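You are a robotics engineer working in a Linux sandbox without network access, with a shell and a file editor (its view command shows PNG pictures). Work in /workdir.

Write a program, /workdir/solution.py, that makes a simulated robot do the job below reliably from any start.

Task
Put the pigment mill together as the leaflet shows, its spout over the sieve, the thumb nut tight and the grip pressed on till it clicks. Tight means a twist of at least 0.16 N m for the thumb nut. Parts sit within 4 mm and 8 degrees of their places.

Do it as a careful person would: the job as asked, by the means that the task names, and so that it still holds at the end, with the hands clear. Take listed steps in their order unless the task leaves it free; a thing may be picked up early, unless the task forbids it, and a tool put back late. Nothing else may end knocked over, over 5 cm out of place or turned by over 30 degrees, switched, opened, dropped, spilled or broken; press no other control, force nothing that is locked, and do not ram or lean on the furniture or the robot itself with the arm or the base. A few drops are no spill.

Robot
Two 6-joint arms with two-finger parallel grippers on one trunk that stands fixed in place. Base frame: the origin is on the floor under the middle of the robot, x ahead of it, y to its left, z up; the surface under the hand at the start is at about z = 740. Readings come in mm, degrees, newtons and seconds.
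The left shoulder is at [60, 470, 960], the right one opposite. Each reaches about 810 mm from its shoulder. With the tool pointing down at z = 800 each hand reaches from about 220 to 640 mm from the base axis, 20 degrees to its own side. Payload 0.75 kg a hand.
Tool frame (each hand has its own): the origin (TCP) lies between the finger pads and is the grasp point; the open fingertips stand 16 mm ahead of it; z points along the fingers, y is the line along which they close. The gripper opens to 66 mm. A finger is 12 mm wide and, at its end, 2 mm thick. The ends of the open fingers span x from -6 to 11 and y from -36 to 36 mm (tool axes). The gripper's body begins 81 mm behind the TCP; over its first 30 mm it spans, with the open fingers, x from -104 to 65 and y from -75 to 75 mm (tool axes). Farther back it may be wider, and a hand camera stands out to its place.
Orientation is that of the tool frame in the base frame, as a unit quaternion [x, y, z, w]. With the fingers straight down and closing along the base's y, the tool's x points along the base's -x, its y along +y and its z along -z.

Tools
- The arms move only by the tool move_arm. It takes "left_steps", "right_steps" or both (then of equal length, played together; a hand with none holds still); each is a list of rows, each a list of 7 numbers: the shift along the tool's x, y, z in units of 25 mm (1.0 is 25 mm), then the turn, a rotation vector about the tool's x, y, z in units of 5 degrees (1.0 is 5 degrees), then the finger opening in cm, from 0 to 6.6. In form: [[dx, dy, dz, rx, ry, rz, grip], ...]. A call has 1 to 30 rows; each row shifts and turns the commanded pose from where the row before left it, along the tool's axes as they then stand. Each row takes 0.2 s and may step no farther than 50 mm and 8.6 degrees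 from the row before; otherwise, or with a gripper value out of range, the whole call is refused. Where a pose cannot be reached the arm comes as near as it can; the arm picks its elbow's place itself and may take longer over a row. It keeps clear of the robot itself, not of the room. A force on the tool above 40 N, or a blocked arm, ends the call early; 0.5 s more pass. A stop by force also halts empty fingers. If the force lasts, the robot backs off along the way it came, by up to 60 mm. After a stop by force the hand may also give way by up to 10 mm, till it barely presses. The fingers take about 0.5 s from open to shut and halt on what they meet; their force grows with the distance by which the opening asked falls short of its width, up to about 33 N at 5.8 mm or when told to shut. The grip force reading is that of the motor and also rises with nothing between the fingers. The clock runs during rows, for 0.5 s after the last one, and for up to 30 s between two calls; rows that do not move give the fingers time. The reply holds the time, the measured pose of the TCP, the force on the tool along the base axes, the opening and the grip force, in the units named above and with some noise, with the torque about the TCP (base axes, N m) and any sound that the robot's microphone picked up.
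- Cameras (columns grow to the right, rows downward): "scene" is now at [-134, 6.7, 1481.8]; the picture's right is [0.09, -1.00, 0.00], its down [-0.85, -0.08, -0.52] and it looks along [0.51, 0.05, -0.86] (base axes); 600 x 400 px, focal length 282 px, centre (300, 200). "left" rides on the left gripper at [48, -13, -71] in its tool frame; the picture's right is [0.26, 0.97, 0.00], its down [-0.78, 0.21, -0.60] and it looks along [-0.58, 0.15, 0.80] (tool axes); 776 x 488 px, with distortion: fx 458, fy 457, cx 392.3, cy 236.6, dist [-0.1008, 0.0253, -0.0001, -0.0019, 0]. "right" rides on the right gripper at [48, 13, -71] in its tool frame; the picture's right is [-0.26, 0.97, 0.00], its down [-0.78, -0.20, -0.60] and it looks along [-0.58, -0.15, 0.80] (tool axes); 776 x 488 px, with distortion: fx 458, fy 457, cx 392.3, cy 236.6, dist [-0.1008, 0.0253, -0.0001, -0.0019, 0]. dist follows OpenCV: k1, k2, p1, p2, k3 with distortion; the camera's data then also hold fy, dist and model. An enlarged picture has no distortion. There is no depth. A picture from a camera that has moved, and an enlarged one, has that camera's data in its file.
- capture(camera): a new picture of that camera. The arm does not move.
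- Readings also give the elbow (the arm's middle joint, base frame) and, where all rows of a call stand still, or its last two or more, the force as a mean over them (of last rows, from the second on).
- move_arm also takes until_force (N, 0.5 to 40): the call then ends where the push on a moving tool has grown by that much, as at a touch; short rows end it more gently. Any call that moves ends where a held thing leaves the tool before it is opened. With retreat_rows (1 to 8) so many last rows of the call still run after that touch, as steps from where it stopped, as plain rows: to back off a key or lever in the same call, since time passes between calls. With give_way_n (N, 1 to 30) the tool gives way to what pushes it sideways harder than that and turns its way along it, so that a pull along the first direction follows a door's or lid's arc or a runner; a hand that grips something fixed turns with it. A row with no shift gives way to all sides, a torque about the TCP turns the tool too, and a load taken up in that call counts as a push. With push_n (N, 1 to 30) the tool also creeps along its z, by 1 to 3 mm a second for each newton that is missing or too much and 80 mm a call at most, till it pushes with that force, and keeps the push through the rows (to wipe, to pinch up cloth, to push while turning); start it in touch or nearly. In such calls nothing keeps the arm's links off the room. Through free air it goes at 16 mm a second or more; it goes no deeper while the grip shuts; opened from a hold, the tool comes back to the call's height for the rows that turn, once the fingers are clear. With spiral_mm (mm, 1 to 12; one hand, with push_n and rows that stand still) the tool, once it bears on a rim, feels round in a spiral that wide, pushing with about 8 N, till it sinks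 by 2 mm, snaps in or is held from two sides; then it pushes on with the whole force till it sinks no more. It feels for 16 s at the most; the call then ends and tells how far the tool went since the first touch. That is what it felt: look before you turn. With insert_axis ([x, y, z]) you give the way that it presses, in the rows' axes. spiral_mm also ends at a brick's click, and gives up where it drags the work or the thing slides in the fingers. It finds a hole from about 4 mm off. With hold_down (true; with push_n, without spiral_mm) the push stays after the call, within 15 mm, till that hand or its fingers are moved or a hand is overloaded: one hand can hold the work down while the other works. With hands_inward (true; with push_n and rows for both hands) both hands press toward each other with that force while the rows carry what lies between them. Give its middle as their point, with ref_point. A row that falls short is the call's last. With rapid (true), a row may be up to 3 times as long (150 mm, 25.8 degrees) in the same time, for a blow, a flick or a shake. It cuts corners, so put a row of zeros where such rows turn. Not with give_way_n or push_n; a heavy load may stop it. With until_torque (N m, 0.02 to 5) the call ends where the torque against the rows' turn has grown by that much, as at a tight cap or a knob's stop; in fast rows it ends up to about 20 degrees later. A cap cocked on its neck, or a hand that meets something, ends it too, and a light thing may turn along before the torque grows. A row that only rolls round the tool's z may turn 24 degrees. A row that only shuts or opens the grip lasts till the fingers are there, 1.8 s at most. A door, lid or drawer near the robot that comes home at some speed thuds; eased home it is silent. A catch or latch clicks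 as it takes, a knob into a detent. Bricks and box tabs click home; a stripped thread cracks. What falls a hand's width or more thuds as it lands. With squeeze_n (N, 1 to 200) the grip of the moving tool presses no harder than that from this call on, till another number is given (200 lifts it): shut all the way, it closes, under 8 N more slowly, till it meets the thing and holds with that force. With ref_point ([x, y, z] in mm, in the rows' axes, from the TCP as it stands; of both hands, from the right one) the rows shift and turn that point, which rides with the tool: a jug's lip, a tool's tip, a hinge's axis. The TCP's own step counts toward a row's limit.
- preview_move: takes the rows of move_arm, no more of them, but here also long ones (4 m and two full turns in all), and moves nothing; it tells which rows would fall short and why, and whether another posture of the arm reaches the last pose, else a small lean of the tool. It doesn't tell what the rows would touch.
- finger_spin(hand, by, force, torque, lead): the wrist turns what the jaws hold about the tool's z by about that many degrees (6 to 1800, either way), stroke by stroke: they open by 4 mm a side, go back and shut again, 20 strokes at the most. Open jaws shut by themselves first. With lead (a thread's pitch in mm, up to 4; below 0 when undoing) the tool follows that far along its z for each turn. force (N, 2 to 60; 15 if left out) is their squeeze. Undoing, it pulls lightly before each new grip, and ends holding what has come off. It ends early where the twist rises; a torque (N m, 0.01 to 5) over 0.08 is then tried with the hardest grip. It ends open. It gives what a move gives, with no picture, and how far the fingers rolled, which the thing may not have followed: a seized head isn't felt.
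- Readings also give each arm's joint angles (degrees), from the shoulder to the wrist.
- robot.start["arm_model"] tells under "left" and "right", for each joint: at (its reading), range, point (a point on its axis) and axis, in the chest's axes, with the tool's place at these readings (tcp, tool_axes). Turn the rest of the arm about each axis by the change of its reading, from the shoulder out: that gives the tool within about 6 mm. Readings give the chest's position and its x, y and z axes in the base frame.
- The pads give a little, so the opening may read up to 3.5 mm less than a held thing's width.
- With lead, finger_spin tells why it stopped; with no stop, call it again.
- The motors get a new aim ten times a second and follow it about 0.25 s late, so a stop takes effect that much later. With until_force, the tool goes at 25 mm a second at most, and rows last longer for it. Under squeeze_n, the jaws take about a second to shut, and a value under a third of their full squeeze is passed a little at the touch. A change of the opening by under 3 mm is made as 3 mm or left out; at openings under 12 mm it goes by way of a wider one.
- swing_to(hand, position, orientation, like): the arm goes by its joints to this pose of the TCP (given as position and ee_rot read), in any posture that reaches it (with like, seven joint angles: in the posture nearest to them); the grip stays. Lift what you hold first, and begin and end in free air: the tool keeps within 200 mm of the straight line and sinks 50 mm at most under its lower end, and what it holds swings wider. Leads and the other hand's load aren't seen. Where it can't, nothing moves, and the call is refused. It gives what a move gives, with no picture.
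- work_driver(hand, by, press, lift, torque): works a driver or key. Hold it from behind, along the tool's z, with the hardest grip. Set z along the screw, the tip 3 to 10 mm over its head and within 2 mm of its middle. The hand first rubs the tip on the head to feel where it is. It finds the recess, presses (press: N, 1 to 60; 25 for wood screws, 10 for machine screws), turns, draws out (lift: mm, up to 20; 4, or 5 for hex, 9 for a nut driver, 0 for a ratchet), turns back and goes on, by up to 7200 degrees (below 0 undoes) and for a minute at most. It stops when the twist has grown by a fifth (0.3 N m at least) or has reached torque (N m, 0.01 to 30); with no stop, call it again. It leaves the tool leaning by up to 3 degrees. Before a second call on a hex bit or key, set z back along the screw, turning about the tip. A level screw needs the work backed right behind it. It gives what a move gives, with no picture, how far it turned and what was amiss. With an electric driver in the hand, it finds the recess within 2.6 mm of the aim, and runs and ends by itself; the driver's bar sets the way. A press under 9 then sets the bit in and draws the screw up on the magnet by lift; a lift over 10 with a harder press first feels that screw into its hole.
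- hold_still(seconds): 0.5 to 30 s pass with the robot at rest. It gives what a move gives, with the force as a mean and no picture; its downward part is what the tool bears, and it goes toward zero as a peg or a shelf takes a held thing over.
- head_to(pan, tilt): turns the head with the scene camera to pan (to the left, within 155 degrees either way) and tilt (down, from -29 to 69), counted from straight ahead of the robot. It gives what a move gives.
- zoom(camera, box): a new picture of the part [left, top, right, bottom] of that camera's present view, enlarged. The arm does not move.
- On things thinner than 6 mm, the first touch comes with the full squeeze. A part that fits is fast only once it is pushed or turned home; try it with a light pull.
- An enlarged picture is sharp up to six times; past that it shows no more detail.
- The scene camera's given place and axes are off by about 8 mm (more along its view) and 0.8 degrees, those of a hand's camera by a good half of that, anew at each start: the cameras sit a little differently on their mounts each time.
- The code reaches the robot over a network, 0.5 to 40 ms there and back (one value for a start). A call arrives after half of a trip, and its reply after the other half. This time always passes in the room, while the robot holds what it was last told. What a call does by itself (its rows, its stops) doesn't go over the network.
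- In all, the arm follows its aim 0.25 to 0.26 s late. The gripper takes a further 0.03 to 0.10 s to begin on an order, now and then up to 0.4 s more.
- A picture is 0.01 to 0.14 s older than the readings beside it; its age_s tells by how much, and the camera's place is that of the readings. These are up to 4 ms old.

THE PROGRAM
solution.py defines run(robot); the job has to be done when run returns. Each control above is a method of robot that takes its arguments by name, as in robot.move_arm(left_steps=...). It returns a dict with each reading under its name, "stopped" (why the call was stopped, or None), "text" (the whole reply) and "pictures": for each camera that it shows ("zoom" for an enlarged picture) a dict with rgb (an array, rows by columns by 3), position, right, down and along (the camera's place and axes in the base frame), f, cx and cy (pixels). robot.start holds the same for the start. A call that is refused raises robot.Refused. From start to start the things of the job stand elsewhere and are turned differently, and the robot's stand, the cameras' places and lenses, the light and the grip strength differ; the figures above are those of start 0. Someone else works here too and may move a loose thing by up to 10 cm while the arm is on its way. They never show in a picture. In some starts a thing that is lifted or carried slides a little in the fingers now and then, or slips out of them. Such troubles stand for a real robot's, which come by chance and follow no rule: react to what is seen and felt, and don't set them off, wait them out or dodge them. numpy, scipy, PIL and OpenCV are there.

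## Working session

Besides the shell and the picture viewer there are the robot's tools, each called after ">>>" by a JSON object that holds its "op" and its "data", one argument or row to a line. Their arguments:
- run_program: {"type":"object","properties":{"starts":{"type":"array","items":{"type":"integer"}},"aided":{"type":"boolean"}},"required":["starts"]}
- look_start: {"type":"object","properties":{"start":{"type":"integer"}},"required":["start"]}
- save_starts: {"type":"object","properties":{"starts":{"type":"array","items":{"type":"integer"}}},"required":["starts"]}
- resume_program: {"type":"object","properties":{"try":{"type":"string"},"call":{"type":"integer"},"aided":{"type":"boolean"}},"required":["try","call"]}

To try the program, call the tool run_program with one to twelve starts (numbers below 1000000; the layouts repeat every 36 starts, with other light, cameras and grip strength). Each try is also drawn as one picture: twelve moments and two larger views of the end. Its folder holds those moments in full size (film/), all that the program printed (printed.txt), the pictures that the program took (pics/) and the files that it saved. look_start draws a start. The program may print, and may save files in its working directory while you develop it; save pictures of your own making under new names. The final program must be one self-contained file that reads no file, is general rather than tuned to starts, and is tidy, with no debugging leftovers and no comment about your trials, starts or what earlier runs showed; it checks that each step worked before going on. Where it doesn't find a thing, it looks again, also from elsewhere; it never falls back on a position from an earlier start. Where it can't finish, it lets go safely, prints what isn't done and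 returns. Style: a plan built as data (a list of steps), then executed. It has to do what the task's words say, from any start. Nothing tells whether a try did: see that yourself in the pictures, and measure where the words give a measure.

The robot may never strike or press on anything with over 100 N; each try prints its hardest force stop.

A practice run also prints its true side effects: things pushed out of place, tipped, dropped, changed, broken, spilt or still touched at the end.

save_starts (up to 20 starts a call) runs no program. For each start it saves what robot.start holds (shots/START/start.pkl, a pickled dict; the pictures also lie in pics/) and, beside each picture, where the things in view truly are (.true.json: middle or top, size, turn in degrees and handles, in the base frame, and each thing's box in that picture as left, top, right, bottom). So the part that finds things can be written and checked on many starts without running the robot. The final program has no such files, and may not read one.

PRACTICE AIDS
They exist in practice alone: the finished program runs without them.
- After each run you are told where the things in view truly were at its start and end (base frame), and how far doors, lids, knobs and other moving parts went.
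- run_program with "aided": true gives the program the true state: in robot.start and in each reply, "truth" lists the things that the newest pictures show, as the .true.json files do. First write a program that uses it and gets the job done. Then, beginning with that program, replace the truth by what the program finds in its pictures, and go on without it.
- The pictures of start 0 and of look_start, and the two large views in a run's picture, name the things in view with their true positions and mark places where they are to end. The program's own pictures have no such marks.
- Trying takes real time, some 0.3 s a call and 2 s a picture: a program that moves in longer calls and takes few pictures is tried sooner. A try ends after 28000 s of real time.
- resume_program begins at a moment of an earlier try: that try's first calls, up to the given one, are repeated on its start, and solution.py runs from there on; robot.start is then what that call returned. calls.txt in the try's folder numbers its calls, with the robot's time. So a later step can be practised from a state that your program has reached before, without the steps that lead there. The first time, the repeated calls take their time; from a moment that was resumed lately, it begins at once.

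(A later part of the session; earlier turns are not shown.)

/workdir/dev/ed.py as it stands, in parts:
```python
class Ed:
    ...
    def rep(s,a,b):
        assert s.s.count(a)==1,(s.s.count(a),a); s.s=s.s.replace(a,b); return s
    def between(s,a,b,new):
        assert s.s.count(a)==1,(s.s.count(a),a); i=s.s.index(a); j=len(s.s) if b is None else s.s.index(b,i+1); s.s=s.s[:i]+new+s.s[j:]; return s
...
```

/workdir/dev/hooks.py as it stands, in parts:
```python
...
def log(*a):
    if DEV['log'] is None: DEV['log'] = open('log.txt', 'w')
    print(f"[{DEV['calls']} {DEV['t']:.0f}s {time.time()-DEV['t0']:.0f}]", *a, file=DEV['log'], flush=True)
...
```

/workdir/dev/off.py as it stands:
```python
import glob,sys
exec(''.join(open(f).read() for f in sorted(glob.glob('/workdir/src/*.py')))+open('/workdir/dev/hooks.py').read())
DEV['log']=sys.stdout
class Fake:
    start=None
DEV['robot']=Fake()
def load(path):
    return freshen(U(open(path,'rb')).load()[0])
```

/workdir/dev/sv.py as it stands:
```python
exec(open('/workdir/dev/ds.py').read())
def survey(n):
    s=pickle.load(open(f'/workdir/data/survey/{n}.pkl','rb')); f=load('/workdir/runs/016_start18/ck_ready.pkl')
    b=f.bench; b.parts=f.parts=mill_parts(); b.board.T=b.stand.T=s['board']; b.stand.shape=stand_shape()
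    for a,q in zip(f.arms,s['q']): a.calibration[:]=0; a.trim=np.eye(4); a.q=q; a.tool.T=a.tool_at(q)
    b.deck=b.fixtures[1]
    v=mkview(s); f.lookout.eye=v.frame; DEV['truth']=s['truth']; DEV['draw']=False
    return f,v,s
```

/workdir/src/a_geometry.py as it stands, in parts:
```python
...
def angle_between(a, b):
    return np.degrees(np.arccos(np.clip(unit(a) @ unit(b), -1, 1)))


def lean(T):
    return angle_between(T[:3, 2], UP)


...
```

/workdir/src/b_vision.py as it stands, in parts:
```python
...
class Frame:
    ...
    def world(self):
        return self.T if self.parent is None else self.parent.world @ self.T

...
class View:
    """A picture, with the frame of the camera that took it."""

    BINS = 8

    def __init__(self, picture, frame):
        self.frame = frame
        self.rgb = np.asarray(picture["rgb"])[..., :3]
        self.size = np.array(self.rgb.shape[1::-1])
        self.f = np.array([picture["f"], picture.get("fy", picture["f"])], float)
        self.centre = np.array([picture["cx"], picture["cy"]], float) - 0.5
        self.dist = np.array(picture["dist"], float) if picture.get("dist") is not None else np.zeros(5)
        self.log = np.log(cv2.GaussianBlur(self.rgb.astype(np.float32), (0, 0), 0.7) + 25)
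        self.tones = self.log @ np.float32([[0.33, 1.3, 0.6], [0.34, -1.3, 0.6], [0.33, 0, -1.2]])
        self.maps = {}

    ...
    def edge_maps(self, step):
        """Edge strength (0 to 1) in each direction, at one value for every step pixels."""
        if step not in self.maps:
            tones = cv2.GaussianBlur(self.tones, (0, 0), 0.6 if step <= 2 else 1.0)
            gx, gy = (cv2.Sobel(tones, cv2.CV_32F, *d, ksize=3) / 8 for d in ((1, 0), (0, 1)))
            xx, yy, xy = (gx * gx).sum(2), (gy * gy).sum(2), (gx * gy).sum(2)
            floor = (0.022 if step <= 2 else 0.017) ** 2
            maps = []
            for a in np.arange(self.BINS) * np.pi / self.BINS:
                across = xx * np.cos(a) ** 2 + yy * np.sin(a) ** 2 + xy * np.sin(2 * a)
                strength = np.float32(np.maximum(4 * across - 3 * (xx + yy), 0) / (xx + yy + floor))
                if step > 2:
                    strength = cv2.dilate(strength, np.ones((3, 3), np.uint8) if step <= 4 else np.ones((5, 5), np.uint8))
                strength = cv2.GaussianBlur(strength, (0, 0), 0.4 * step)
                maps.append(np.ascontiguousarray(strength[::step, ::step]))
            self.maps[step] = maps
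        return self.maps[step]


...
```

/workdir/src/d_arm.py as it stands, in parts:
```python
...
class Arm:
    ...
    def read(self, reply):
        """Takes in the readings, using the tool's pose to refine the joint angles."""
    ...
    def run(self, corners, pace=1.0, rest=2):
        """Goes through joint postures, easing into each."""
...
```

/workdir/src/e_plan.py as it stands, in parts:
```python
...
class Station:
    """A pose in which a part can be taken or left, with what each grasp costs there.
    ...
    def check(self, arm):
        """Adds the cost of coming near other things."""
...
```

```bash
cd /workdir && grep "grip\b" runs/025_start36/log.txt | head -12 | cut -c1-200; grep -n "^\[2[56][0-9] " runs/025_start36/log.txt | cut -c1-160 | head -20; for d in runs/02[45]*; do echo $d $(grep "find grip\|confirm grip" $d/log.txt | sed 's/^\[[0-9]* \([0-9]*s\) [0-9]*\] \(.\)[a-z]* grip/\1 \2/' | tr -s ' ' | head -8| cut -c1-60); done
```

```text
[25 13s 133] find grip 0.73 [ 295.26 -211.63  760.97] 64.0 
[298 449s 923] confirm grip 0.04 [ 1.74  0.54 -0.36 -0.21 -0.21  0.11]
[298 449s 927] find grip 0.34 [ 295.26 -211.63  760.97] 64.0 
[341 509s 1026] find grip 0.45 [ 295.26 -211.63  760.97] 64.0 
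[388 592s 1152] find grip 0.41 [ 295.26 -211.63  760.97] 64.0 
[550 910s 1749] find grip 0.4 [ 295.26 -211.63  760.97] 64.0 
[552 920s 1761] find grip 0.46 [ 295.26 -211.63  760.97] 64.0 
[554 927s 1771] find grip 0.33 [ 295.26 -211.63  760.97] 64.0 
[558 938s 1783] find grip 0.21 [ 295.26 -211.63  760.97] 64.0 
[562 953s 1801] find grip 0.3 [ 295.26 -211.63  760.97] 64.0 
[564 960s 1810] find grip 0.23 [ 295.26 -211.63  760.97] 64.0 
[569 975s 1826] find grip 0.34 [ 295.26 -211.63  760.97] 64.0 
157:[254 382s 822] route runner stone 0.65 [(np.float64(0.65), 'left')] [array([401.32, 292.26, 751.74]), array([484.34,  48.35, 858.99])]
158:[254 382s 822]  grasp left z [-0.28 -0.25 -0.93] -> [ 0.27 -0.27 -0.92] q [  20.83   32.22  106.34   20.96   53.86 -128.88] [47.59 39.24 68.24 -4.06 49.23  
159:[256 393s 831] #96 spot runner stone 0.86 [-0.12  1.17  1.78 -0.17  0.71  0.43]
160:[256 393s 831]    true [-244.  -82.   17.] yaw -3 tilt 0 | mine [-245.51  -81.77   18.43] yaw -3.1 tilt 0.3
161:[258 395s 834] #97 spot runner stone 0.85 [ 0.   -0.05  0.28  0.02 -0.2   0.21]
162:[258 395s 834]    true [-244.  -82.   17.] yaw -3 tilt 0 | mine [-245.45  -81.83   18.7 ] yaw -2.9 tilt 0.1
163:[259 398s 836]   settle [-0.88  1.1  -0.15 -0.15  0.02  0.15]
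164:[260 399s 836]   settle [-0.42  0.02  0.54  0.16 -0.01  0.1 ]
165:[261 400s 839] width 56.8
166:[262 402s 842] REPLY move_arm None ['heard: thud']
167:[263 402s 845] #98 hand runner stone 0.8 [-0.32 -0.06 -1.11  0.56  0.26  0.3 ]
168:[264 410s 856] watch 2.09 hidden 0.08 sight [ 0.11  0.97 -0.24] dist 210.0
169:[268 415s 864] #99 hand runner stone 0.74 [-1.16  0.11  0.99 -2.14 -0.18 -3.48]
170:[268 415s 866] #100 measure runner stone [0.74 0.79 0.77 0.52 0.71 0.71] [ 0.73 -0.36 -0.97 -0.09 -0.18 -0.29] [ 0.08  1.38  0.35 -0.16 -0.06 -0.21] [-1.17 
171:[268 415s 866]  align [ -4.19   0.68 -15.15   0.11   1.04  -3.47] surprise [ 1.91 -1.35 -1.43  0.18 -0.75  3.78] true [  1.   4. 204.] yaw 5 tilt 1 | mine [
172:[269 419s 871]   settle [ 0.03 -1.    0.7   0.06  0.05  0.04]
runs/024_start37 14s f 0.81 [ 411.71 -274.46 764.86] 85.0 191s c 0.24 [ 0.76 2.05 0.07 -0.05 -2.56 -4.03] 191s f 0.82 [ 411.11 -268.45 764.69] 85.0
runs/024_start41 13s f 0.8 [ 499.33 -416.78 752.98] 85.0
runs/024_start42 14s f 0.84 [386.21 -31.83 764.55] 85.0 192s c 0.22 [-2.73 -3.12 0.6 0.4 -0.92 0.42] 192s f 0.83 [388.29 -37.39 764.65] 85.0
runs/024_start44 13s f 0.75 [ 565.64 -242.94 764.63] 85.0 176s c 0.37 [ 0.98 2.21 0.51 -0.9 -0.71 0.37] 176s f 0.75 [ 570.34 -239.02 764.38] 85.0
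runs/025_start36 13s f 0.73 [ 295.26 -211.63 760.97] 64.0 449s c 0.04 [ 1.74 0.54 -0.36 -0.21 -0.21 0.11] 449s f 0.34 [ 295.26 -211.63 760.97] 64.0 509s f 0.45 [ 295.26 -211.63 760.97] 64.0 592s f 0.41 [ 295.26 -211.63 760.97] 64.0 910s f 0.4 [ 295.26 -211.63 760.97] 64.0 920s f 0.46 [ 295.26 -211.63 760.97] 64.0 927s f 0.33 [ 295.26 -211.63 760.97] 64.0
runs/025_start39 14s f 0.86 [ 311.12 -167.63 764.5 ] 86.0 179s c 0.42 [ 0.09 -0.27 0.06 -3.19 1.21 -0.33] 179s f 0.86 [ 316.72 -169.88 764.35] 86.0
runs/025_start40 14s f 0.69 [ 655.47 -306.53 753.08] 85.0
runs/025_start43 13s f 0.75 [ 321.03 -136.99 756.67] 101.0 190s c 0.08 [ 1.24 -1.93 0.9 -0.49 0.41 0.47] 190s f 0.7 [293.42 -96.32 752.8 ] 85.0
runs/025_start45 13s f 0.78 [ 431.13 -127.43 764.24] 86.0 185s c 0.41 [ 0.91 1.21 0.6 1.46 0.41 -1.52] 185s f 0.79 [ 436.42 -125.31 764.61] 86.0
runs/025_start46 13s f 0.84 [374.51 -34.89 765.09] 85.0 145s c 0.24 [ 1.22 2.8 -0.33 0.51 -2. -1.8 ] 145s f 0.84 [372.89 -29.13 764.66] 85.0
runs/025_start47 14s f 0.79 [ 479.74 -456.47 758.9 ] 113.0
runs/025_start48 13s f 0.77 [ 475.02 -207.06 764.65] 85.0 159s c 0.36 [-0.66 -0.61 0.37 -1.9 1.58 0.48] 159s f 0.79 [ 479.49 -211.19 764.47] 85.0
runs/025_start50
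runs/025_start52 13s f 0.72 [ 247.73 -100.04 752.92] 84.0
runs/025_start53 14s f 0.8 [ 493.72 -192.97 764.63] 85.0
runs/025_start55 14s f 0.81 [ 611.42 -359.85 764.79] 85.0 181s c 0.24 [0.06 0.14 0.23 0.09 1.17 3.97] 181s f 0.82 [ 612.91 -353.85 765.1 ] 86.0
```

```bash
cd /workdir && sed -n '/\[127 /,$p' runs/025_start39/log.txt | grep -v "settle\|CHECK" | cut -c1-190 | head -50; ls runs/025_start39/v | tail -32 | tr '\n' ' '; cat dev/m.py dev/crop.py
```

```text
[127 205s 392] REPLY move_arm stopped in row 12 (left hand): the held thing left the tool; the commanded pose is now the measured one ['stopped in row 12 (left hand): the held thing left the
[128 206s 393] TROUBLE place (<<run_path>.Fitter object at 0x7f49db3b5d30>, 'sieve') the left arm was stopped: stopped in row 12 (left hand): the held thing left the tool; the commanded pose
[141 215s 416] find sieve 0.49 [388.11  88.59 832.91] 22.0 
[143 226s 427] find sieve 0.45 [388.11  88.59 832.91] 22.0 
[145 232s 436] find sieve 0.46 [388.11  88.59 832.91] 22.0 
[147 240s 448] find sieve 0.24 [388.11  88.59 832.91] 22.0 
[149 250s 460] find sieve 0.46 [388.11  88.59 832.91] 22.0 
[153 263s 475] find sieve 0.5 [232.16   9.79 767.25] 100.0 
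[153 263s 479] route sieve 2.55 [(np.float64(2.55), 'left')] [array([222.26,  10.  , 768.94]), array([473.8 , 104.05, 790.5 ])]
[153 263s 479]  grasp left z [-0.53  0.01 -0.85] -> [ 0.8   0.47 -0.38] q [59.61 55.54 62.35 23.3  79.73 48.35] [ 63.54  58.03  68.86 -73.76  76.53 125.22] skew 0.0
[157 279s 493] #38 spot sieve 0.42 [ -2.8  -22.62   0.68   0.3    1.61   1.5 ]
[157 279s 493]    true [ 87. -84.  18.] yaw -36 tilt 28 | mine [ 202.51 -245.62   15.65] yaw 179.7 tilt 101.3
[157 279s 493] TROUBLE place (<<run_path>.Fitter object at 0x7f49db3b5d30>, 'sieve') the sieve is not where it was 
[169 288s 513] find sieve 0.5 [232.16   9.79 767.25] 100.0 
[171 299s 526] find sieve 0.48 [232.16   9.79 767.25] 100.0 
[175 311s 540] find sieve 0.4 [232.16   9.79 767.25] 100.0 
[179 322s 555] find sieve 0.49 [232.16   9.79 767.25] 100.0 
[181 331s 566] find sieve 0.39 [232.16   9.79 767.25] 100.0 
[185 346s 583] find sieve 0.59 [ 403.32 -275.08  765.8 ] 83.0 
[185 346s 584] route sieve 1.91 [(np.float64(1.91), 'right')] [array([ 403.55, -265.1 ,  764.57]), array([473.79, 104.05, 790.5 ])]
[185 346s 584]  grasp right z [ 0.01  0.51 -0.86] -> [ 0.2   0.77 -0.61] q [  13.68   26.74  121.03   56.66   36.81 -121.06] [ 47.26  58.56  58.27  59.37  26.05 106.95] skew 0.0
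[187 355s 593] #40 spot sieve 0.18 [ -1.68  31.9   12.87   3.85  -3.53 -85.17]
[187 355s 593]    true [ 87. -84.  18.] yaw -36 tilt 28 | mine [425.36 -85.22  25.85] yaw 2.9 tilt 87.7
[187 355s 593] TROUBLE place (<<run_path>.Fitter object at 0x7f49db3b5d30>, 'sieve') the sieve is not where it was 
[199 364s 614] find sieve 0.49 [ 403.32 -275.08  765.8 ] 83.0 
[201 374s 625] find sieve 0.41 [ 403.32 -275.08  765.8 ] 83.0 
[204 385s 642] find sieve 0.58 [ 552.59 -251.3   766.79] 97.0 
[204 385s 643] route sieve 4.89 [(np.float64(4.89), 'right')] [array([ 552.65, -261.28,  767.95]), array([473.79, 104.06, 790.5 ])]
[204 385s 643]  grasp right z [ 0.26 -0.48 -0.84] -> [ 0.23  0.89 -0.38] q [ 36.09  55.36  62.9  -33.65  71.37 -36.73] [  46.11   59.33   66.29  111.96   28.34 -124.91] skew 0.0
[206 393s 652] #42 spot sieve 0.44 [-10.91   2.7   11.55  -3.12  -0.03  -0.26]
[206 393s 652]    true [ 87. -84.  18.] yaw -36 tilt 28 | mine [441.68  64.5   25.81] yaw -90.3 tilt 99.7
[206 393s 652] TROUBLE place (<<run_path>.Fitter object at 0x7f49db3b5d30>, 'sieve') the sieve lies otherwise than planned for 
[219 404s 665] confirm sieve 0.4 [  7.09  -1.43 -10.27  -4.21   0.74   4.35]
[219 404s 675] find sieve 0.49 [ 541.72 -248.68  777.8 ] 100.0 
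[221 417s 688] find sieve 0.49 [ 541.72 -248.68  777.8 ] 100.0 
[224 427s 704] find sieve 0.4 [ 541.72 -248.68  777.8 ] 100.0 
[228 441s 717] find sieve 0.24 [ 541.72 -248.68  777.8 ] 100.0 
[230 449s 730] find sieve 0.48 [ 541.72 -248.68  777.8 ] 100.0 
[232 456s 743] find sieve 0.48 [ 541.72 -248.68  777.8 ] 100.0 
[234 464s 757] find sieve 0.5 [294.22 487.61 777.87] 91.0 
[234 464s 763] route sieve 1.42 [(np.float64(1.42), 'left')] [array([284.17, 487.46, 777.99]), array([473.79, 104.07, 790.5 ])]
[234 464s 763]  grasp left z [-0.62 -0.01 -0.79] -> [ 0.68  0.4  -0.61] q [ -1.21  29.89 116.56  -4.76  69.37  -1.01] [ 60.51  52.04  70.79 -60.87  68.27 116.73] skew 0.0
[236 473s 773] #44 spot sieve 0.16 [-10.95   3.26   0.39  -0.08   4.27  -0.69]
[236 473s 773]    true [ 87. -84.  18.] yaw -36 tilt 28 | mine [-300.22 -186.78   25.51] yaw 179.6 tilt 95.0
[236 473s 773] TROUBLE place (<<run_path>.Fitter object at 0x7f49db3b5d30>, 'sieve') the sieve is not where it was 
[248 480s 799] find sieve 0.49 [294.22 487.61 777.87] 91.0 
[250 489s 811] find sieve 0.32 [294.22 487.61 777.87] 91.0 
[252 495s 824] find sieve 0.4 [294.22 487.61 777.87] 91.0 
[254 503s 834] find sieve 0.26 [294.22 487.61 777.87] 91.0 
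[256 509s 848] find sieve 0.47 [294.22 487.61 777.87] 91.0 
014_calib.jpg 015_parts.jpg 016_spot_cup.jpg 017_spot_cup.jpg 018_hand_cup.jpg 019_hand_cup.jpg 020_measure_cup.jpg 021_measure_cup.jpg 022_measure_cup.jpg 023_measure_cup.jpg 024_measure_cup.jpg 025_measure_cup.jpg 026_hand_cup.jpg 027_measure_cup.jpg 028_measure_cup.jpg 029_measure_cup.jpg 030_measure_cup.jpg 031_measure_cup.jpg 032_measure_cup.jpg 033_parts.jpg 034_spot_sieve.jpg 035_spot_sieve.jpg 036_hand_sieve.jpg 037_parts.jpg 038_spot_sieve.jpg 039_parts.jpg 040_spot_sieve.jpg 041_parts.jpg 042_spot_sieve.jpg 043_parts.jpg 044_spot_sieve.jpg 045_parts.jpg import sys,glob,cv2,numpy as np
# usage: m.py rundir n1 n2 ... [-w width] -> /tmp/m.jpg
a=sys.argv[1:]; w=900
if '-w' in a: i=a.index('-w'); w=int(a[i+1]); del a[i:i+2]
d=glob.glob('/workdir/runs/'+a[0]+'*')[0]; ims=[]
for n in a[1:]:
    p=glob.glob(f'{d}/v/{int(n):03d}_*')[0] if n.isdigit() else glob.glob(f'{d}/{n}*')[0]
    im=cv2.imread(p); im=cv2.resize(im,(w,int(w*488/776)),interpolation=cv2.INTER_AREA); cv2.putText(im,p.split('/')[-1],(5,18),0,.55,(255,255,255),2); ims.append(im)
c=2 if w>650 else 3
while len(ims)%c: ims.append(ims[0]*0)
cv2.imwrite('/tmp/m.jpg',np.vstack([np.hstack(ims[i:i+c]) for i in range(0,len(ims),c)]),[1,88])
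import sys,glob,cv2,numpy as np
# crop.py run n1 n2 ... : crops round the green dots
a=sys.argv[1:]; d=glob.glob('/workdir/runs/'+a[0]+'*')[0]; ims=[]; W,H=640,500
for n in a[1:]:
    p=glob.glob(f'{d}/v/{int(n):03d}_*')[0]; im=cv2.imread(p)
    y,x=np.nonzero((im[...,1]>200)&(im[...,0]<70)&(im[...,2]<70))
    if len(x)<5: x=np.array([0,im.shape[1]]); y=np.array([0,im.shape[0]])
    cx,cy=(x.min()+x.max())/2,(y.min()+y.max())/2; k=min(W/(np.ptp(x)*1.15+30),H/(np.ptp(y)*1.15+30),3)
    im=cv2.warpAffine(im,np.array([[k,0,W/2-k*cx],[0,k,H/2-k*cy]]),(W,H),flags=cv2.INTER_CUBIC); im=(255*(im/255)**.7).astype(np.uint8)
    cv2.putText(im,p.split('/')[-1],(5,18),0,.55,(255,255,255),2); ims.append(im)
while len(ims)%3: ims.append(ims[0]*0)
cv2.imwrite('/tmp/m.jpg',np.vstack([np.hstack(ims[i:i+3]) for i in range(0,len(ims),3)]),[1,90])
```

```bash
cd /workdir && ls runs/025_start39/pics | sed -n '1,200p' | grep -v json | tr '\n' ' ' | cut -c1-1500; python3 - <<'E'
import cv2
im=cv2.imread('runs/025_start39/v/037_parts.jpg'); print(im.shape); cv2.imwrite('/tmp/m.jpg',cv2.resize(im,None,fx=1500/im.shape[1],fy=1500/im.shape[1],interpolation=cv2.INTER_AREA))
E
```

```text
000_left.png 000_right.png 000_scene.png 010_scene.png 011_zoom.png 012_zoom.png 013_zoom.png 014_zoom.png 015_zoom.png 016_zoom.png 017_zoom.png 018_zoom.png 019_zoom.png 020_zoom.png 021_zoom.png 022_zoom.png 023_zoom.png 024_zoom.png 025_zoom.png 026_zoom.png 027_zoom.png 031_left.png 033_left.png 035_left.png 038_left.png 041_left.png 043_left.png 046_left.png 049_left.png 051_left.png 058_right.png 060_right.png 062_right.png 065_right.png 067_right.png 070_right.png 072_right.png 075_right.png 077_right.png 081_zoom.png 082_zoom.png 083_zoom.png 084_zoom.png 085_zoom.png 086_zoom.png 087_zoom.png 088_zoom.png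 091_left.png 093_left.png 099_left.png 104_left.png 105_zoom.png 106_zoom.png 109_left.png 110_zoom.png 111_zoom.png 115_left.png 116_zoom.png 117_zoom.png 120_left.png 121_zoom.png 122_zoom.png 129_zoom.png 130_zoom.png 131_zoom.png 132_zoom.png 133_zoom.png 134_zoom.png 135_zoom.png 137_zoom.png 140_left.png 142_left.png 146_left.png 155_zoom.png 156_zoom.png 157_zoom.png 158_zoom.png 159_zoom.png 160_zoom.png 161_zoom.png 162_zoom.png 165_left.png 167_left.png 170_left.png 172_left.png 177_right.png 182_left.png 188_zoom.png 189_zoom.png 190_zoom.png 191_zoom.png 192_zoom.png 193_zoom.png 194_zoom.png 195_zoom.png 197_left.png 202_right.png 206_left.png 209_left.png 213_right.png 
(800, 2400, 3)
```

View /tmp/m.jpg

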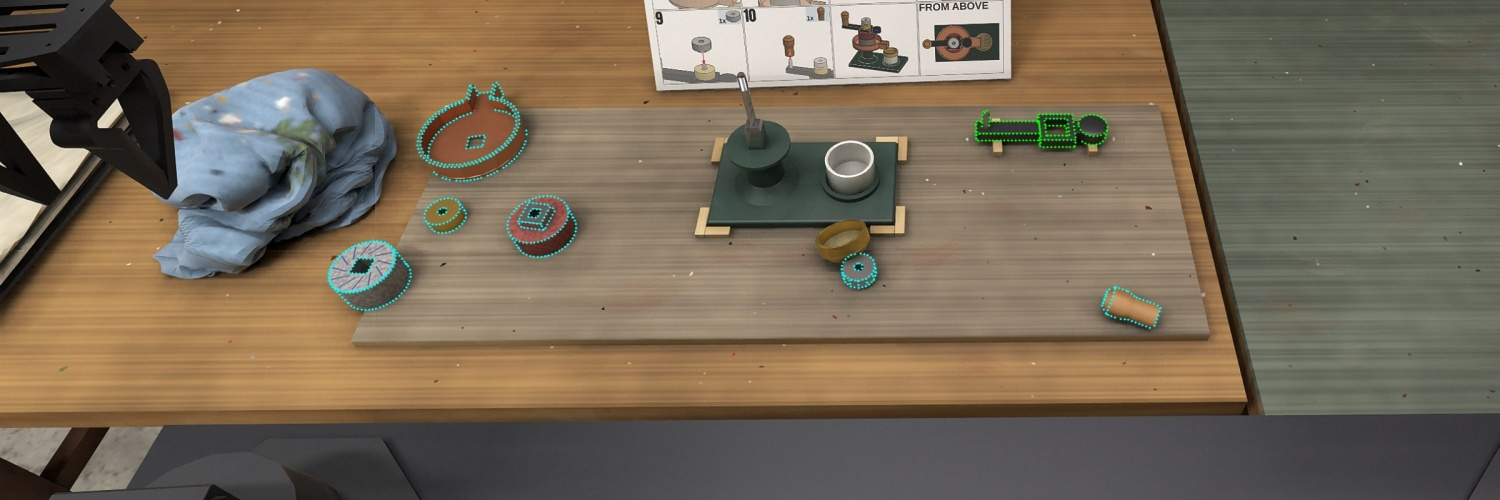

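```bash
cd /workdir && cat > /tmp/ng.py <<'E'
exec(open('/workdir/dev/off.py').read())
for ck in ('runs/025_start48/ck_trouble508.pkl','runs/025_start52/ck_trouble480.pkl'):
    f=load(glob.glob(ck[:-7]+ck[-7:-5]+'*')[0]); b=f.bench; p=f.parts['thumb nut']
    print(p.centre,p.world[:3,2],lean(p.world),b.stand.T[:3,3])
    here=Station(b,p,p.world,(35,),740,skews=(0,-7,7))
    for a in f.arms:
        for ch in (0,1):
            if ch: here.check(a)
            S=here; ok=np.flatnonzero(np.isfinite(S.costs[a])); ok=ok[np.argsort(S.costs[a][ok])]
            print(' ',a.name,ch,len(ok),[(S.tools[i][:3,2].round(1).tolist(),round(angle_between(-S.tools[i][:3,2],p.world[:3,2])),round(S.costs[a][i],1).item()) for i in ok[::max(1,len(ok)//8)]])
E
ls runs/025_start48/ck_trouble* runs/025_start52/ck_trouble*; python3 /tmp/ng.py
```

```text
runs/025_start48/ck_trouble111.pkl
runs/025_start48/ck_trouble443.pkl
runs/025_start48/ck_trouble508.pkl
runs/025_start48/ck_trouble525.pkl
runs/025_start48/ck_trouble542.pkl
runs/025_start48/ck_trouble559.pkl
runs/025_start48/ck_trouble576.pkl
runs/025_start48/ck_trouble593.pkl
runs/025_start52/ck_trouble234.pkl
runs/025_start52/ck_trouble480.pkl
runs/025_start52/ck_trouble497.pkl
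runs/025_start52/ck_trouble514.pkl
runs/025_start52/ck_trouble531.pkl
runs/025_start52/ck_trouble548.pkl
runs/025_start52/ck_trouble565.pkl
[ 278.36 -380.11  756.1 ] [-1.   -0.03 -0.02] 91.3855256621578 [473.05  47.39 751.99]
  left 0 0 []
  left 1 0 []
  right 0 324 [([-0.5, 0.1, -0.9], 120, 0.9), ([-0.4, 0.0, -0.9], 112, 2.7), ([-0.4, 0.3, -0.9], 112, 3.5), ([-0.6, -0.2, -0.8], 127, 4.0), ([0.5, -0.3, -0.8], 60, 4.7), ([-0.1, 0.5, -0.8], 97, 5.3), ([0.4, -0.4, -0.8], 68, 5.8), ([0.4, -0.6, -0.7], 68, 6.7), ([0.3, 0.5, -0.8], 75, 8.9)]
  right 1 88 [([-0.5, 0.1, -0.9], 120, 1.0), ([-0.2, -0.3, -0.9], 105, 2.4), ([-0.4, 0.0, -0.9], 112, 2.7), ([-0.5, -0.3, -0.8], 120, 3.2), ([-0.6, -0.3, -0.8], 128, 3.6), ([-0.5, -0.2, -0.9], 120, 4.2), ([-0.6, -0.2, -0.8], 127, 4.6), ([-0.2, -0.4, -0.9], 105, 6.0)]
[571.87  94.33 760.45] [ 0.01 -0.    1.  ] 0.8142536024724116 [479.94  94.48 751.99]
  left 0 202 [([0.5, -0.1, -0.9], 30, 0.3), ([0.4, -0.1, -0.9], 23, 1.4), ([0.6, -0.0, -0.8], 38, 2.8), ([0.6, 0.2, -0.8], 38, 3.2), ([0.6, 0.0, -0.8], 38, 3.7), ([0.3, -0.2, -0.9], 24, 4.1), ([0.0, -0.6, -0.8], 38, 4.9), ([0.2, -0.2, -1.0], 17, 6.7), ([0.0, -0.4, -0.9], 24, 9.0)]
  left 1 0 []
  right 0 0 []
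  right 1 0 []
```

```bash
cd /workdir && for s in 36 48 43 52; do grep "SEATED \(runner\|crank\)" runs/025_start$s/log.txt | cut -c1-170; done; echo; sed -n '/\[63[0-9] /,/\[65[2-3] /p' runs/025_start47/log.txt | grep -v settle | cut -c1-330 | tail -14;  grep -B6 "no free way" runs/025_start{45,52}/log.txt | cut -c18-250
```

```text
[286 435s 909] SEATED runner stone [ 0.89 -0.23  0.1  -0.2  -0.18  1.42] true [  0.   1. 124.] yaw 2 tilt 0 | mine [  0.18   0.83 124.02] yaw 1.4 tilt 0.3
[329 495s 1006] SEATED crank [ 0.99 -0.49 -0.23  0.28 -0.01  2.46] true [-16.   0. 149.] yaw 3 tilt 0 | mine [-15.82   0.28 148.95] yaw 2.5 tilt 0.3
[363 496s 896] SEATED runner stone [-0.3   0.26  0.01 -0.02 -0.1  -3.74] true [  0.   0. 124.] yaw -3 tilt 0 | mine [ -0.27  -0.32 123.93] yaw -3.7 tilt 0.1
[417 564s 1014] SEATED crank [-0.43  0.54 -0.46  0.42 -0.09 -2.99] true [-17.   0. 149.] yaw -3 tilt 0 | mine [-16.82   0.41 148.75] yaw -3.0 tilt 0.4
[297 472s 930] SEATED runner stone [ 0.48 -0.47  0.08 -0.17  0.06  0.96] true [  1.   0. 124.] yaw 2 tilt 0 | mine [  0.42   0.49 124.01] yaw 1.0 tilt 0.2
[358 566s 1066] SEATED crank [-0.11  0.11 -0.19 -0.12  0.24  1.24] true [-17.  -1. 149.] yaw 2 tilt 0 | mine [-16.57  -0.39 148.88] yaw 1.2 tilt 0.3
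[335 455s 862] SEATED runner stone [ 0.51 -0.12  0.12 -0.08  0.04  0.66] true [  0.   1. 124.] yaw 1 tilt 0 | mine [  0.1    0.52 124.05] yaw 0.7 tilt 0.1
[405 552s 1001] SEATED crank [ 1.2  -0.23  0.03 -0.04 -0.17  1.02] true [-16.   1. 149.] yaw 2 tilt 0 | mine [-16.21   0.86 149.12] yaw 1.0 tilt 0.2

[633 958s 1728]   lower 19.8 [-0.51 -0.3  -0.26 -0.18 -0.28  0.15]
[634 959s 1730]   lower 15.0 [-0.34  0.59  3.12  0.25 -0.26  0.26]
[635 963s 1742]   stirred [-0.51 -0.33  3.08  0.3  -0.27 -0.1 ]
[636 965s 1747]   lower -1.0 [-0.27 -0.09  2.49  0.24 -0.49  0.11]
[639 965s 1749] #218 hand grip 0.71 [ 0.86  0.08 -0.01  0.2  -2.09 -0.5 ]
[639 965s 1751] #219 measure grip [0.77 0.77 0.   0.   0.54 0.  ] [ 0.22  0.33  0.08 -0.29 -0.4  -0.37] [ 0.54  0.99  0.18 -0.02  0.06 -0.4 ] [ 0.05 -0.02 -0.13  0.06  0.4  -0.17] [-0.49  0.15 -0.   -0.   -0.   -0.01]
[639 965s 1751] height 1.4920213058092031 (np.float64(1.8523896999223772), np.float64(1.394168944514182))
[640 968s 1761] push 6 [0.1, 3.2, 9.9] [ 0.08 -0.28 -0.25  0.12 -0.42  0.1 ] False
[641 969s 1764] push 9 [-3.6, -5.2, 11.4] [ 0.08 -0.3  -0.24  0.09 -0.44 -0.01] False
[642 970s 1767] push 12 [1.4, 3.0, 8.5] [ 0.04 -0.16 -0.22 -0.18 -0.37  0.07] False
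[643 972s 1771] push 15 [2.1, 5.4, 8.8] [-0.11 -0.46 -0.17  0.12  0.11  0.1 ] False
[644 973s 1775] REPLY move_arm None ['heard: snap']
[644 973s 1775] push 18 [1.9, 0.9, 17.7] [-0.76 -0.63 -7.19 -0.67 -0.01  0.14] True
[652 978s 1791] #222 measure grip [0.53 0.32 0.15 0.   0.38 0.  ] [-0.37 -0.71  0.38 -0.03  0.51  0.01] [ 0.3  -0.41 -0.19  0.05  0.13  0.  ] [ 1.27  0.35 -0.05  1.08  0.19 -0.01] [ 0.11 -0.11  0.   -0.   -0.    0.  ]
log.txt-[279 376s 717] #91 hand bed stone 0.8 [-0.03 -0.04  0.    0.11 -0.12  0.06]
log.txt-[279 376s 721] #92 measure bed stone [0.78 0.8  0.75 0.76 0.58 0.71] [ 0.06 -0.06 -0.28  0.09  0.03  0.  ] [ 0.27 -0.11 -0.18  0.04 -0.01  0.11] [-0.04 -0.04  0.01  0.27 -0.12  0.37] [ 0.24 -0.04 -0.   -0.   -0.   -0.02]
log.txt-[279 376s 721] height 0.4079209943723754 (np.float64(0.5199259828911557), np.float64(0.5871148579097297))
log.txt-[284 382s 738] #95 measure bed stone [0.82 0.84 0.77 0.78 0.67 0.72] [ 0.14 -0.07  0.3  -0.13  0.16  0.05] [-0.04 -0.06 -0.03 -0.03  0.05 -0.11] [ 0.08  0.05 -0.2   0.34  0.01  0.23] [-0.05 -0.01 -0.    0.   -0.    0.01]
log.txt-[284 382s 738] SEATED bed stone [ 0.61  0.24 -0.06  0.42 -0.5  -0.05] true [ 0.  1. 91.] yaw 0 tilt 0 | mine [-0.13  0.47 91.29] yaw -0.1 tilt 0.7
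log.txt-[284 382s 738] CHECKPOINT 7 284
log.txt:[284 382s 742] TROUBLE place (<<run_path>.Fitter object at 0x7f014dfbdd30>, 'runner stone') no free way for the left arm 

log.txt-[222 303s 591] #69 hand pan 0.87 [ 0.08  0.09 -0.04 -0.13 -0.19  0.01]
log.txt-[222 303s 594] #70 measure pan [0.87 0.85 0.74 0.68 0.71 0.67] [-0.23 -0.2  -0.25  0.07 -0.13  0.12] [ 0.02  0.21  0.26  0.01  0.05 -0.02] [ 0.09 -0.03 -0.21  0.02 -0.1  -0.01] [-0.02  0.01 -0.    0.   -0.    0.02]
log.txt-[222 303s 594] height 0.1119751190108218 (np.float64(0.5694798319862829), np.float64(0.36923402230165253))
log.txt-[227 309s 608] #73 measure pan [0.88 0.84 0.68 0.65 0.76 0.51] [ 0.11  0.14 -0.3  -0.17 -0.2   0.04] [-0.1  -0.3  -0.17  0.06  0.01  0.01] [ 0.08 -0.01 -0.23  0.05  0.24 -0.06] [ 0.05  0.1  -0.    0.   -0.   -0.02]
log.txt-[227 309s 609] SEATED pan [ 0.43  0.29 -0.12  0.02  0.05  0.27] true [12.  1. 81.] yaw 1 tilt 0 | mine [12.6   0.5  81.44] yaw 0.3 tilt 0.1
log.txt-[227 309s 609] CHECKPOINT 6 227
log.txt:[227 309s 612] TROUBLE place (<<run_path>.Fitter object at 0x7f14f8bb5d30>, 'bed stone') no free way for the left arm 
```

```bash
cd /workdir && sed -n '/\[652 /,/\[679 /p' runs/025_start47/log.txt | grep -v settle | cut -c1-230 | tail -16; python3 dev/crop.py 025_start47 219 220 221 222 223 224
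```

```text
[687 1041s 1884]  align [ -4.28  -0.99 -11.42  -0.1    0.27  -0.  ] surprise [ 3.08  0.86 -1.18 -0.15 -0.18 -0.32] true [-79.   2. 208.] yaw -13 tilt 2 | mine [-78.99   2.06 208.74] yaw -79.8 tilt 0.7
[691 1046s 1893] #233 measure grip [0.64 0.83 0.   0.74 0.   0.68] [ 0.09 -0.03  0.31 -0.02  0.01  0.1 ] [-0.13 -0.29  0.01  0.03  0.03  0.05] [ 0.02 -0.05 -0.07  0.04 -0.03  0.02] [-0.17  0.06 -0.   -0.   -0.    0.11]
[691 1046s 1893]  align [ 0.17 -0.3  -0.4  -0.2   0.29 -0.  ] surprise [0.06 0.02 0.38 0.03 0.04 0.1 ] true [-78.  -2. 197.] yaw -13 tilt 2 | mine [-78.22  -2.24 197.82] yaw -79.9 tilt 0.8
[692 1048s 1896]   lower 19.8 [ 0.72 -0.18  3.41  0.06 -0.19 -0.01]
[693 1053s 1909]   stirred [-0.53  0.19 -0.18  0.16  0.11 -0.04]
[694 1054s 1911]   lower 15.1 [-0.59  0.18 -0.55  0.31  0.23 -0.09]
[695 1056s 1915]   lower -1.0 [ 0.1  -0.17  3.27  0.01 -0.13  0.08]
[698 1056s 1917] #236 hand grip 0.67 [ 0.63  0.48  0.51 -0.46  0.51 -0.28]
[698 1056s 1920] #237 measure grip [0.65 0.78 0.   0.57 0.65 0.66] [-0.11  0.25 -0.05  0.02 -0.02  0.05] [-0.58  0.96  0.23 -0.05 -0.04 -0.17] [-0.11  0.31  0.51 -0.2  -0.24 -0.11] [ 0.14  0.04 -0.   -0.   -0.    0.07]
[698 1056s 1920] height 2.269444697763902 (np.float64(1.599821285551736), np.float64(0.33158358358213913))
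[699 1060s 1933] REPLY move_arm None ['heard: snap']
[699 1060s 1933] push 6 [-3.4, 2.8, 9.9] [ 0.1  -0.05 -1.57  0.05 -0.08 -0.16] True
[707 1066s 1947] #240 measure grip [0.75 0.85 0.   0.61 0.66 0.66] [-0.44  0.23  0.64 -0.06  0.01 -0.06] [ 0.26 -0.25 -0.08 -0.04  0.01 -0.04] [ 0.38  0.38  0.19  0.29 -0.16  0.  ] [-0.05 -0.01 -0.   -0.   -0.    0.05]
[707 1066s 1947] SEATED grip [-1.58 -0.57  0.27  0.01 -0.22 -0.  ] true [-78.  -2. 168.] yaw -13 tilt 0 | mine [-78.03  -1.68 168.37] yaw -79.9 tilt 0.2
[707 1066s 1947] CHECKPOINT 12 707
[712 1085s 1961] CHECKPOINT 13 712
```

View /tmp/m.jpg

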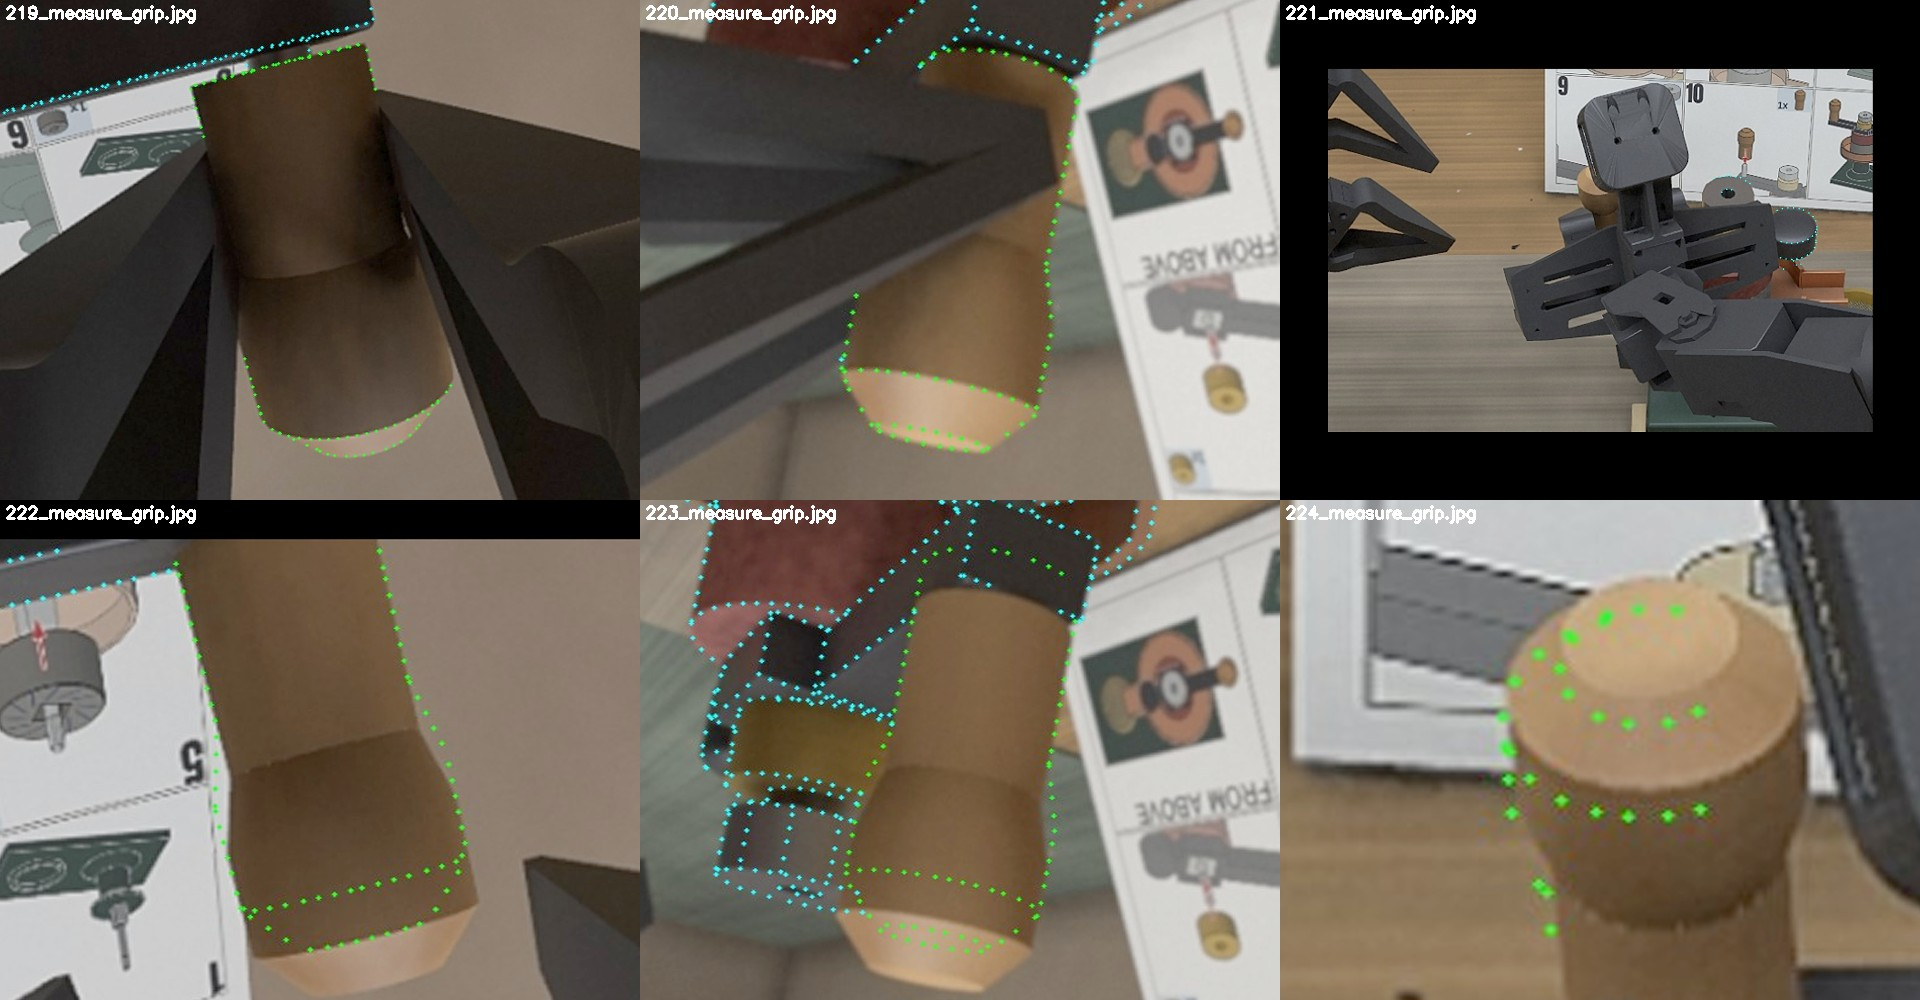

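```bash
cd /workdir && grep -n "\.log\b" src/*.py dev/*.py | grep -v "np.log\|DEV" ; python3 - <<'E'
import sys; sys.path.insert(0,'dev')
from ed import Ed
with Ed('src/b_vision.py') as e:
    e.rep('''        self.log = np.log(cv2.GaussianBlur(self.rgb.astype(np.float32), (0, 0), 0.7) + 25)
        self.tones = self.log @ np.float32([[0.33, 1.3, 0.6], [0.34, -1.3, 0.6], [0.33, 0, -1.2]])
''','''        self.tones = cv2.transform(np.log(cv2.GaussianBlur(np.float32(self.rgb) + 25, (0, 0), 0.7)), self.TONE_MIX)
''')
    e.rep("    BINS = 8\n","    BINS = 8\n    TONE_MIX = np.float32([[0.33, 0.34, 0.33], [1.3, -1.3, 0], [0.6, 0.6, -1.2]])\n")
    e.between("            tones = cv2.GaussianBlur(self.tones, (0, 0), 0.6","                if step > 2:",'''            xx, yy, xy = np.zeros((3, *self.tones.shape[:2]), np.float32)
            for channel in range(3):
                tone = cv2.GaussianBlur(self.tones[..., channel], (0, 0), 0.6 if step <= 2 else 1.0)
                gx, gy = (cv2.Sobel(tone, cv2.CV_32F, *d, ksize=3, scale=1 / 8) for d in ((1, 0), (0, 1)))
                for total, a, b in ((xx, gx, gx), (yy, gy, gy), (xy, gx, gy)):
                    total += a * b
            floor = (0.022 if step <= 2 else 0.017) ** 2
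            maps = []
            for a in np.arange(self.BINS, dtype=np.float32) * np.pi / self.BINS:
                across = xx * np.cos(a) ** 2 + yy * np.sin(a) ** 2 + xy * np.sin(2 * a)
                strength = np.maximum(4 * across - 3 * (xx + yy), 0) / (xx + yy + floor)
''')
E
cat dev/ed.py; sed -n '/def edge_maps/,/return self.maps/p' src/b_vision.py; /usr/bin/time -v python3 dev/det.py a 36 37 2>&1 | grep -v "^\s" ; python3 - <<'E'
import resource,subprocess
subprocess.run('python3 dev/det.py a 38',shell=True); print(resource.getrusage(resource.RUSAGE_CHILDREN).ru_maxrss/1e3)
E
```

```text
src/b_vision.py:33:        self.tones = self.log @ np.float32([[0.33, 1.3, 0.6], [0.34, -1.3, 0.6], [0.33, 0, -1.2]])
dev/base.py:35:        s.p,s.R=s.read(); s.g=6.6; s.q=q6(s.last,h); s.log=[]
class Ed:
    def __init__(s,p): s.p='/workdir/'+p; s.s=open(s.p).read()
    def rep(s,a,b):
        assert s.s.count(a)==1,(s.s.count(a),a); s.s=s.s.replace(a,b); return s
    def between(s,a,b,new):
        assert s.s.count(a)==1,(s.s.count(a),a); i=s.s.index(a); j=len(s.s) if b is None else s.s.index(b,i+1); s.s=s.s[:i]+new+s.s[j:]; return s
    def __enter__(s): return s
    def __exit__(s,t,*a):
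        if t is None: open(s.p,'w').write(s.s)
    def edge_maps(self, step):
        """Edge strength (0 to 1) in each direction, at one value for every step pixels."""
        if step not in self.maps:
            xx, yy, xy = np.zeros((3, *self.tones.shape[:2]), np.float32)
            for channel in range(3):
                tone = cv2.GaussianBlur(self.tones[..., channel], (0, 0), 0.6 if step <= 2 else 1.0)
                gx, gy = (cv2.Sobel(tone, cv2.CV_32F, *d, ksize=3, scale=1 / 8) for d in ((1, 0), (0, 1)))
                for total, a, b in ((xx, gx, gx), (yy, gy, gy), (xy, gx, gy)):
                    total += a * b
            floor = (0.022 if step <= 2 else 0.017) ** 2
            maps = []
            for a in np.arange(self.BINS, dtype=np.float32) * np.pi / self.BINS:
                across = xx * np.cos(a) ** 2 + yy * np.sin(a) ** 2 + xy * np.sin(2 * a)
                strength = np.maximum(4 * across - 3 * (xx + yy), 0) / (xx + yy + floor)
                if step > 2:
                    strength = cv2.dilate(strength, np.ones((3, 3), np.uint8) if step <= 4 else np.ones((5, 5), np.uint8))
                strength = cv2.GaussianBlur(strength, (0, 0), 0.4 * step)
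                maps.append(np.ascontiguousarray(strength[::step, ::step]))
            self.maps[step] = maps
        return self.maps[step]
bash: line 193: /usr/bin/time: No such file or directory
38 18s 0.70/0.00/0.51#1 0.80/0.00/0.00#0 0.79/0.00/0.74#0 0.81/0.00/0.00#0 0.86/0.24/0.47#1 0.87/0.00/0.62#0 0.86/0.00/0.79#0 0.79/0.00/0.61#0 0.78/0.00/0.43#0
266.388
```

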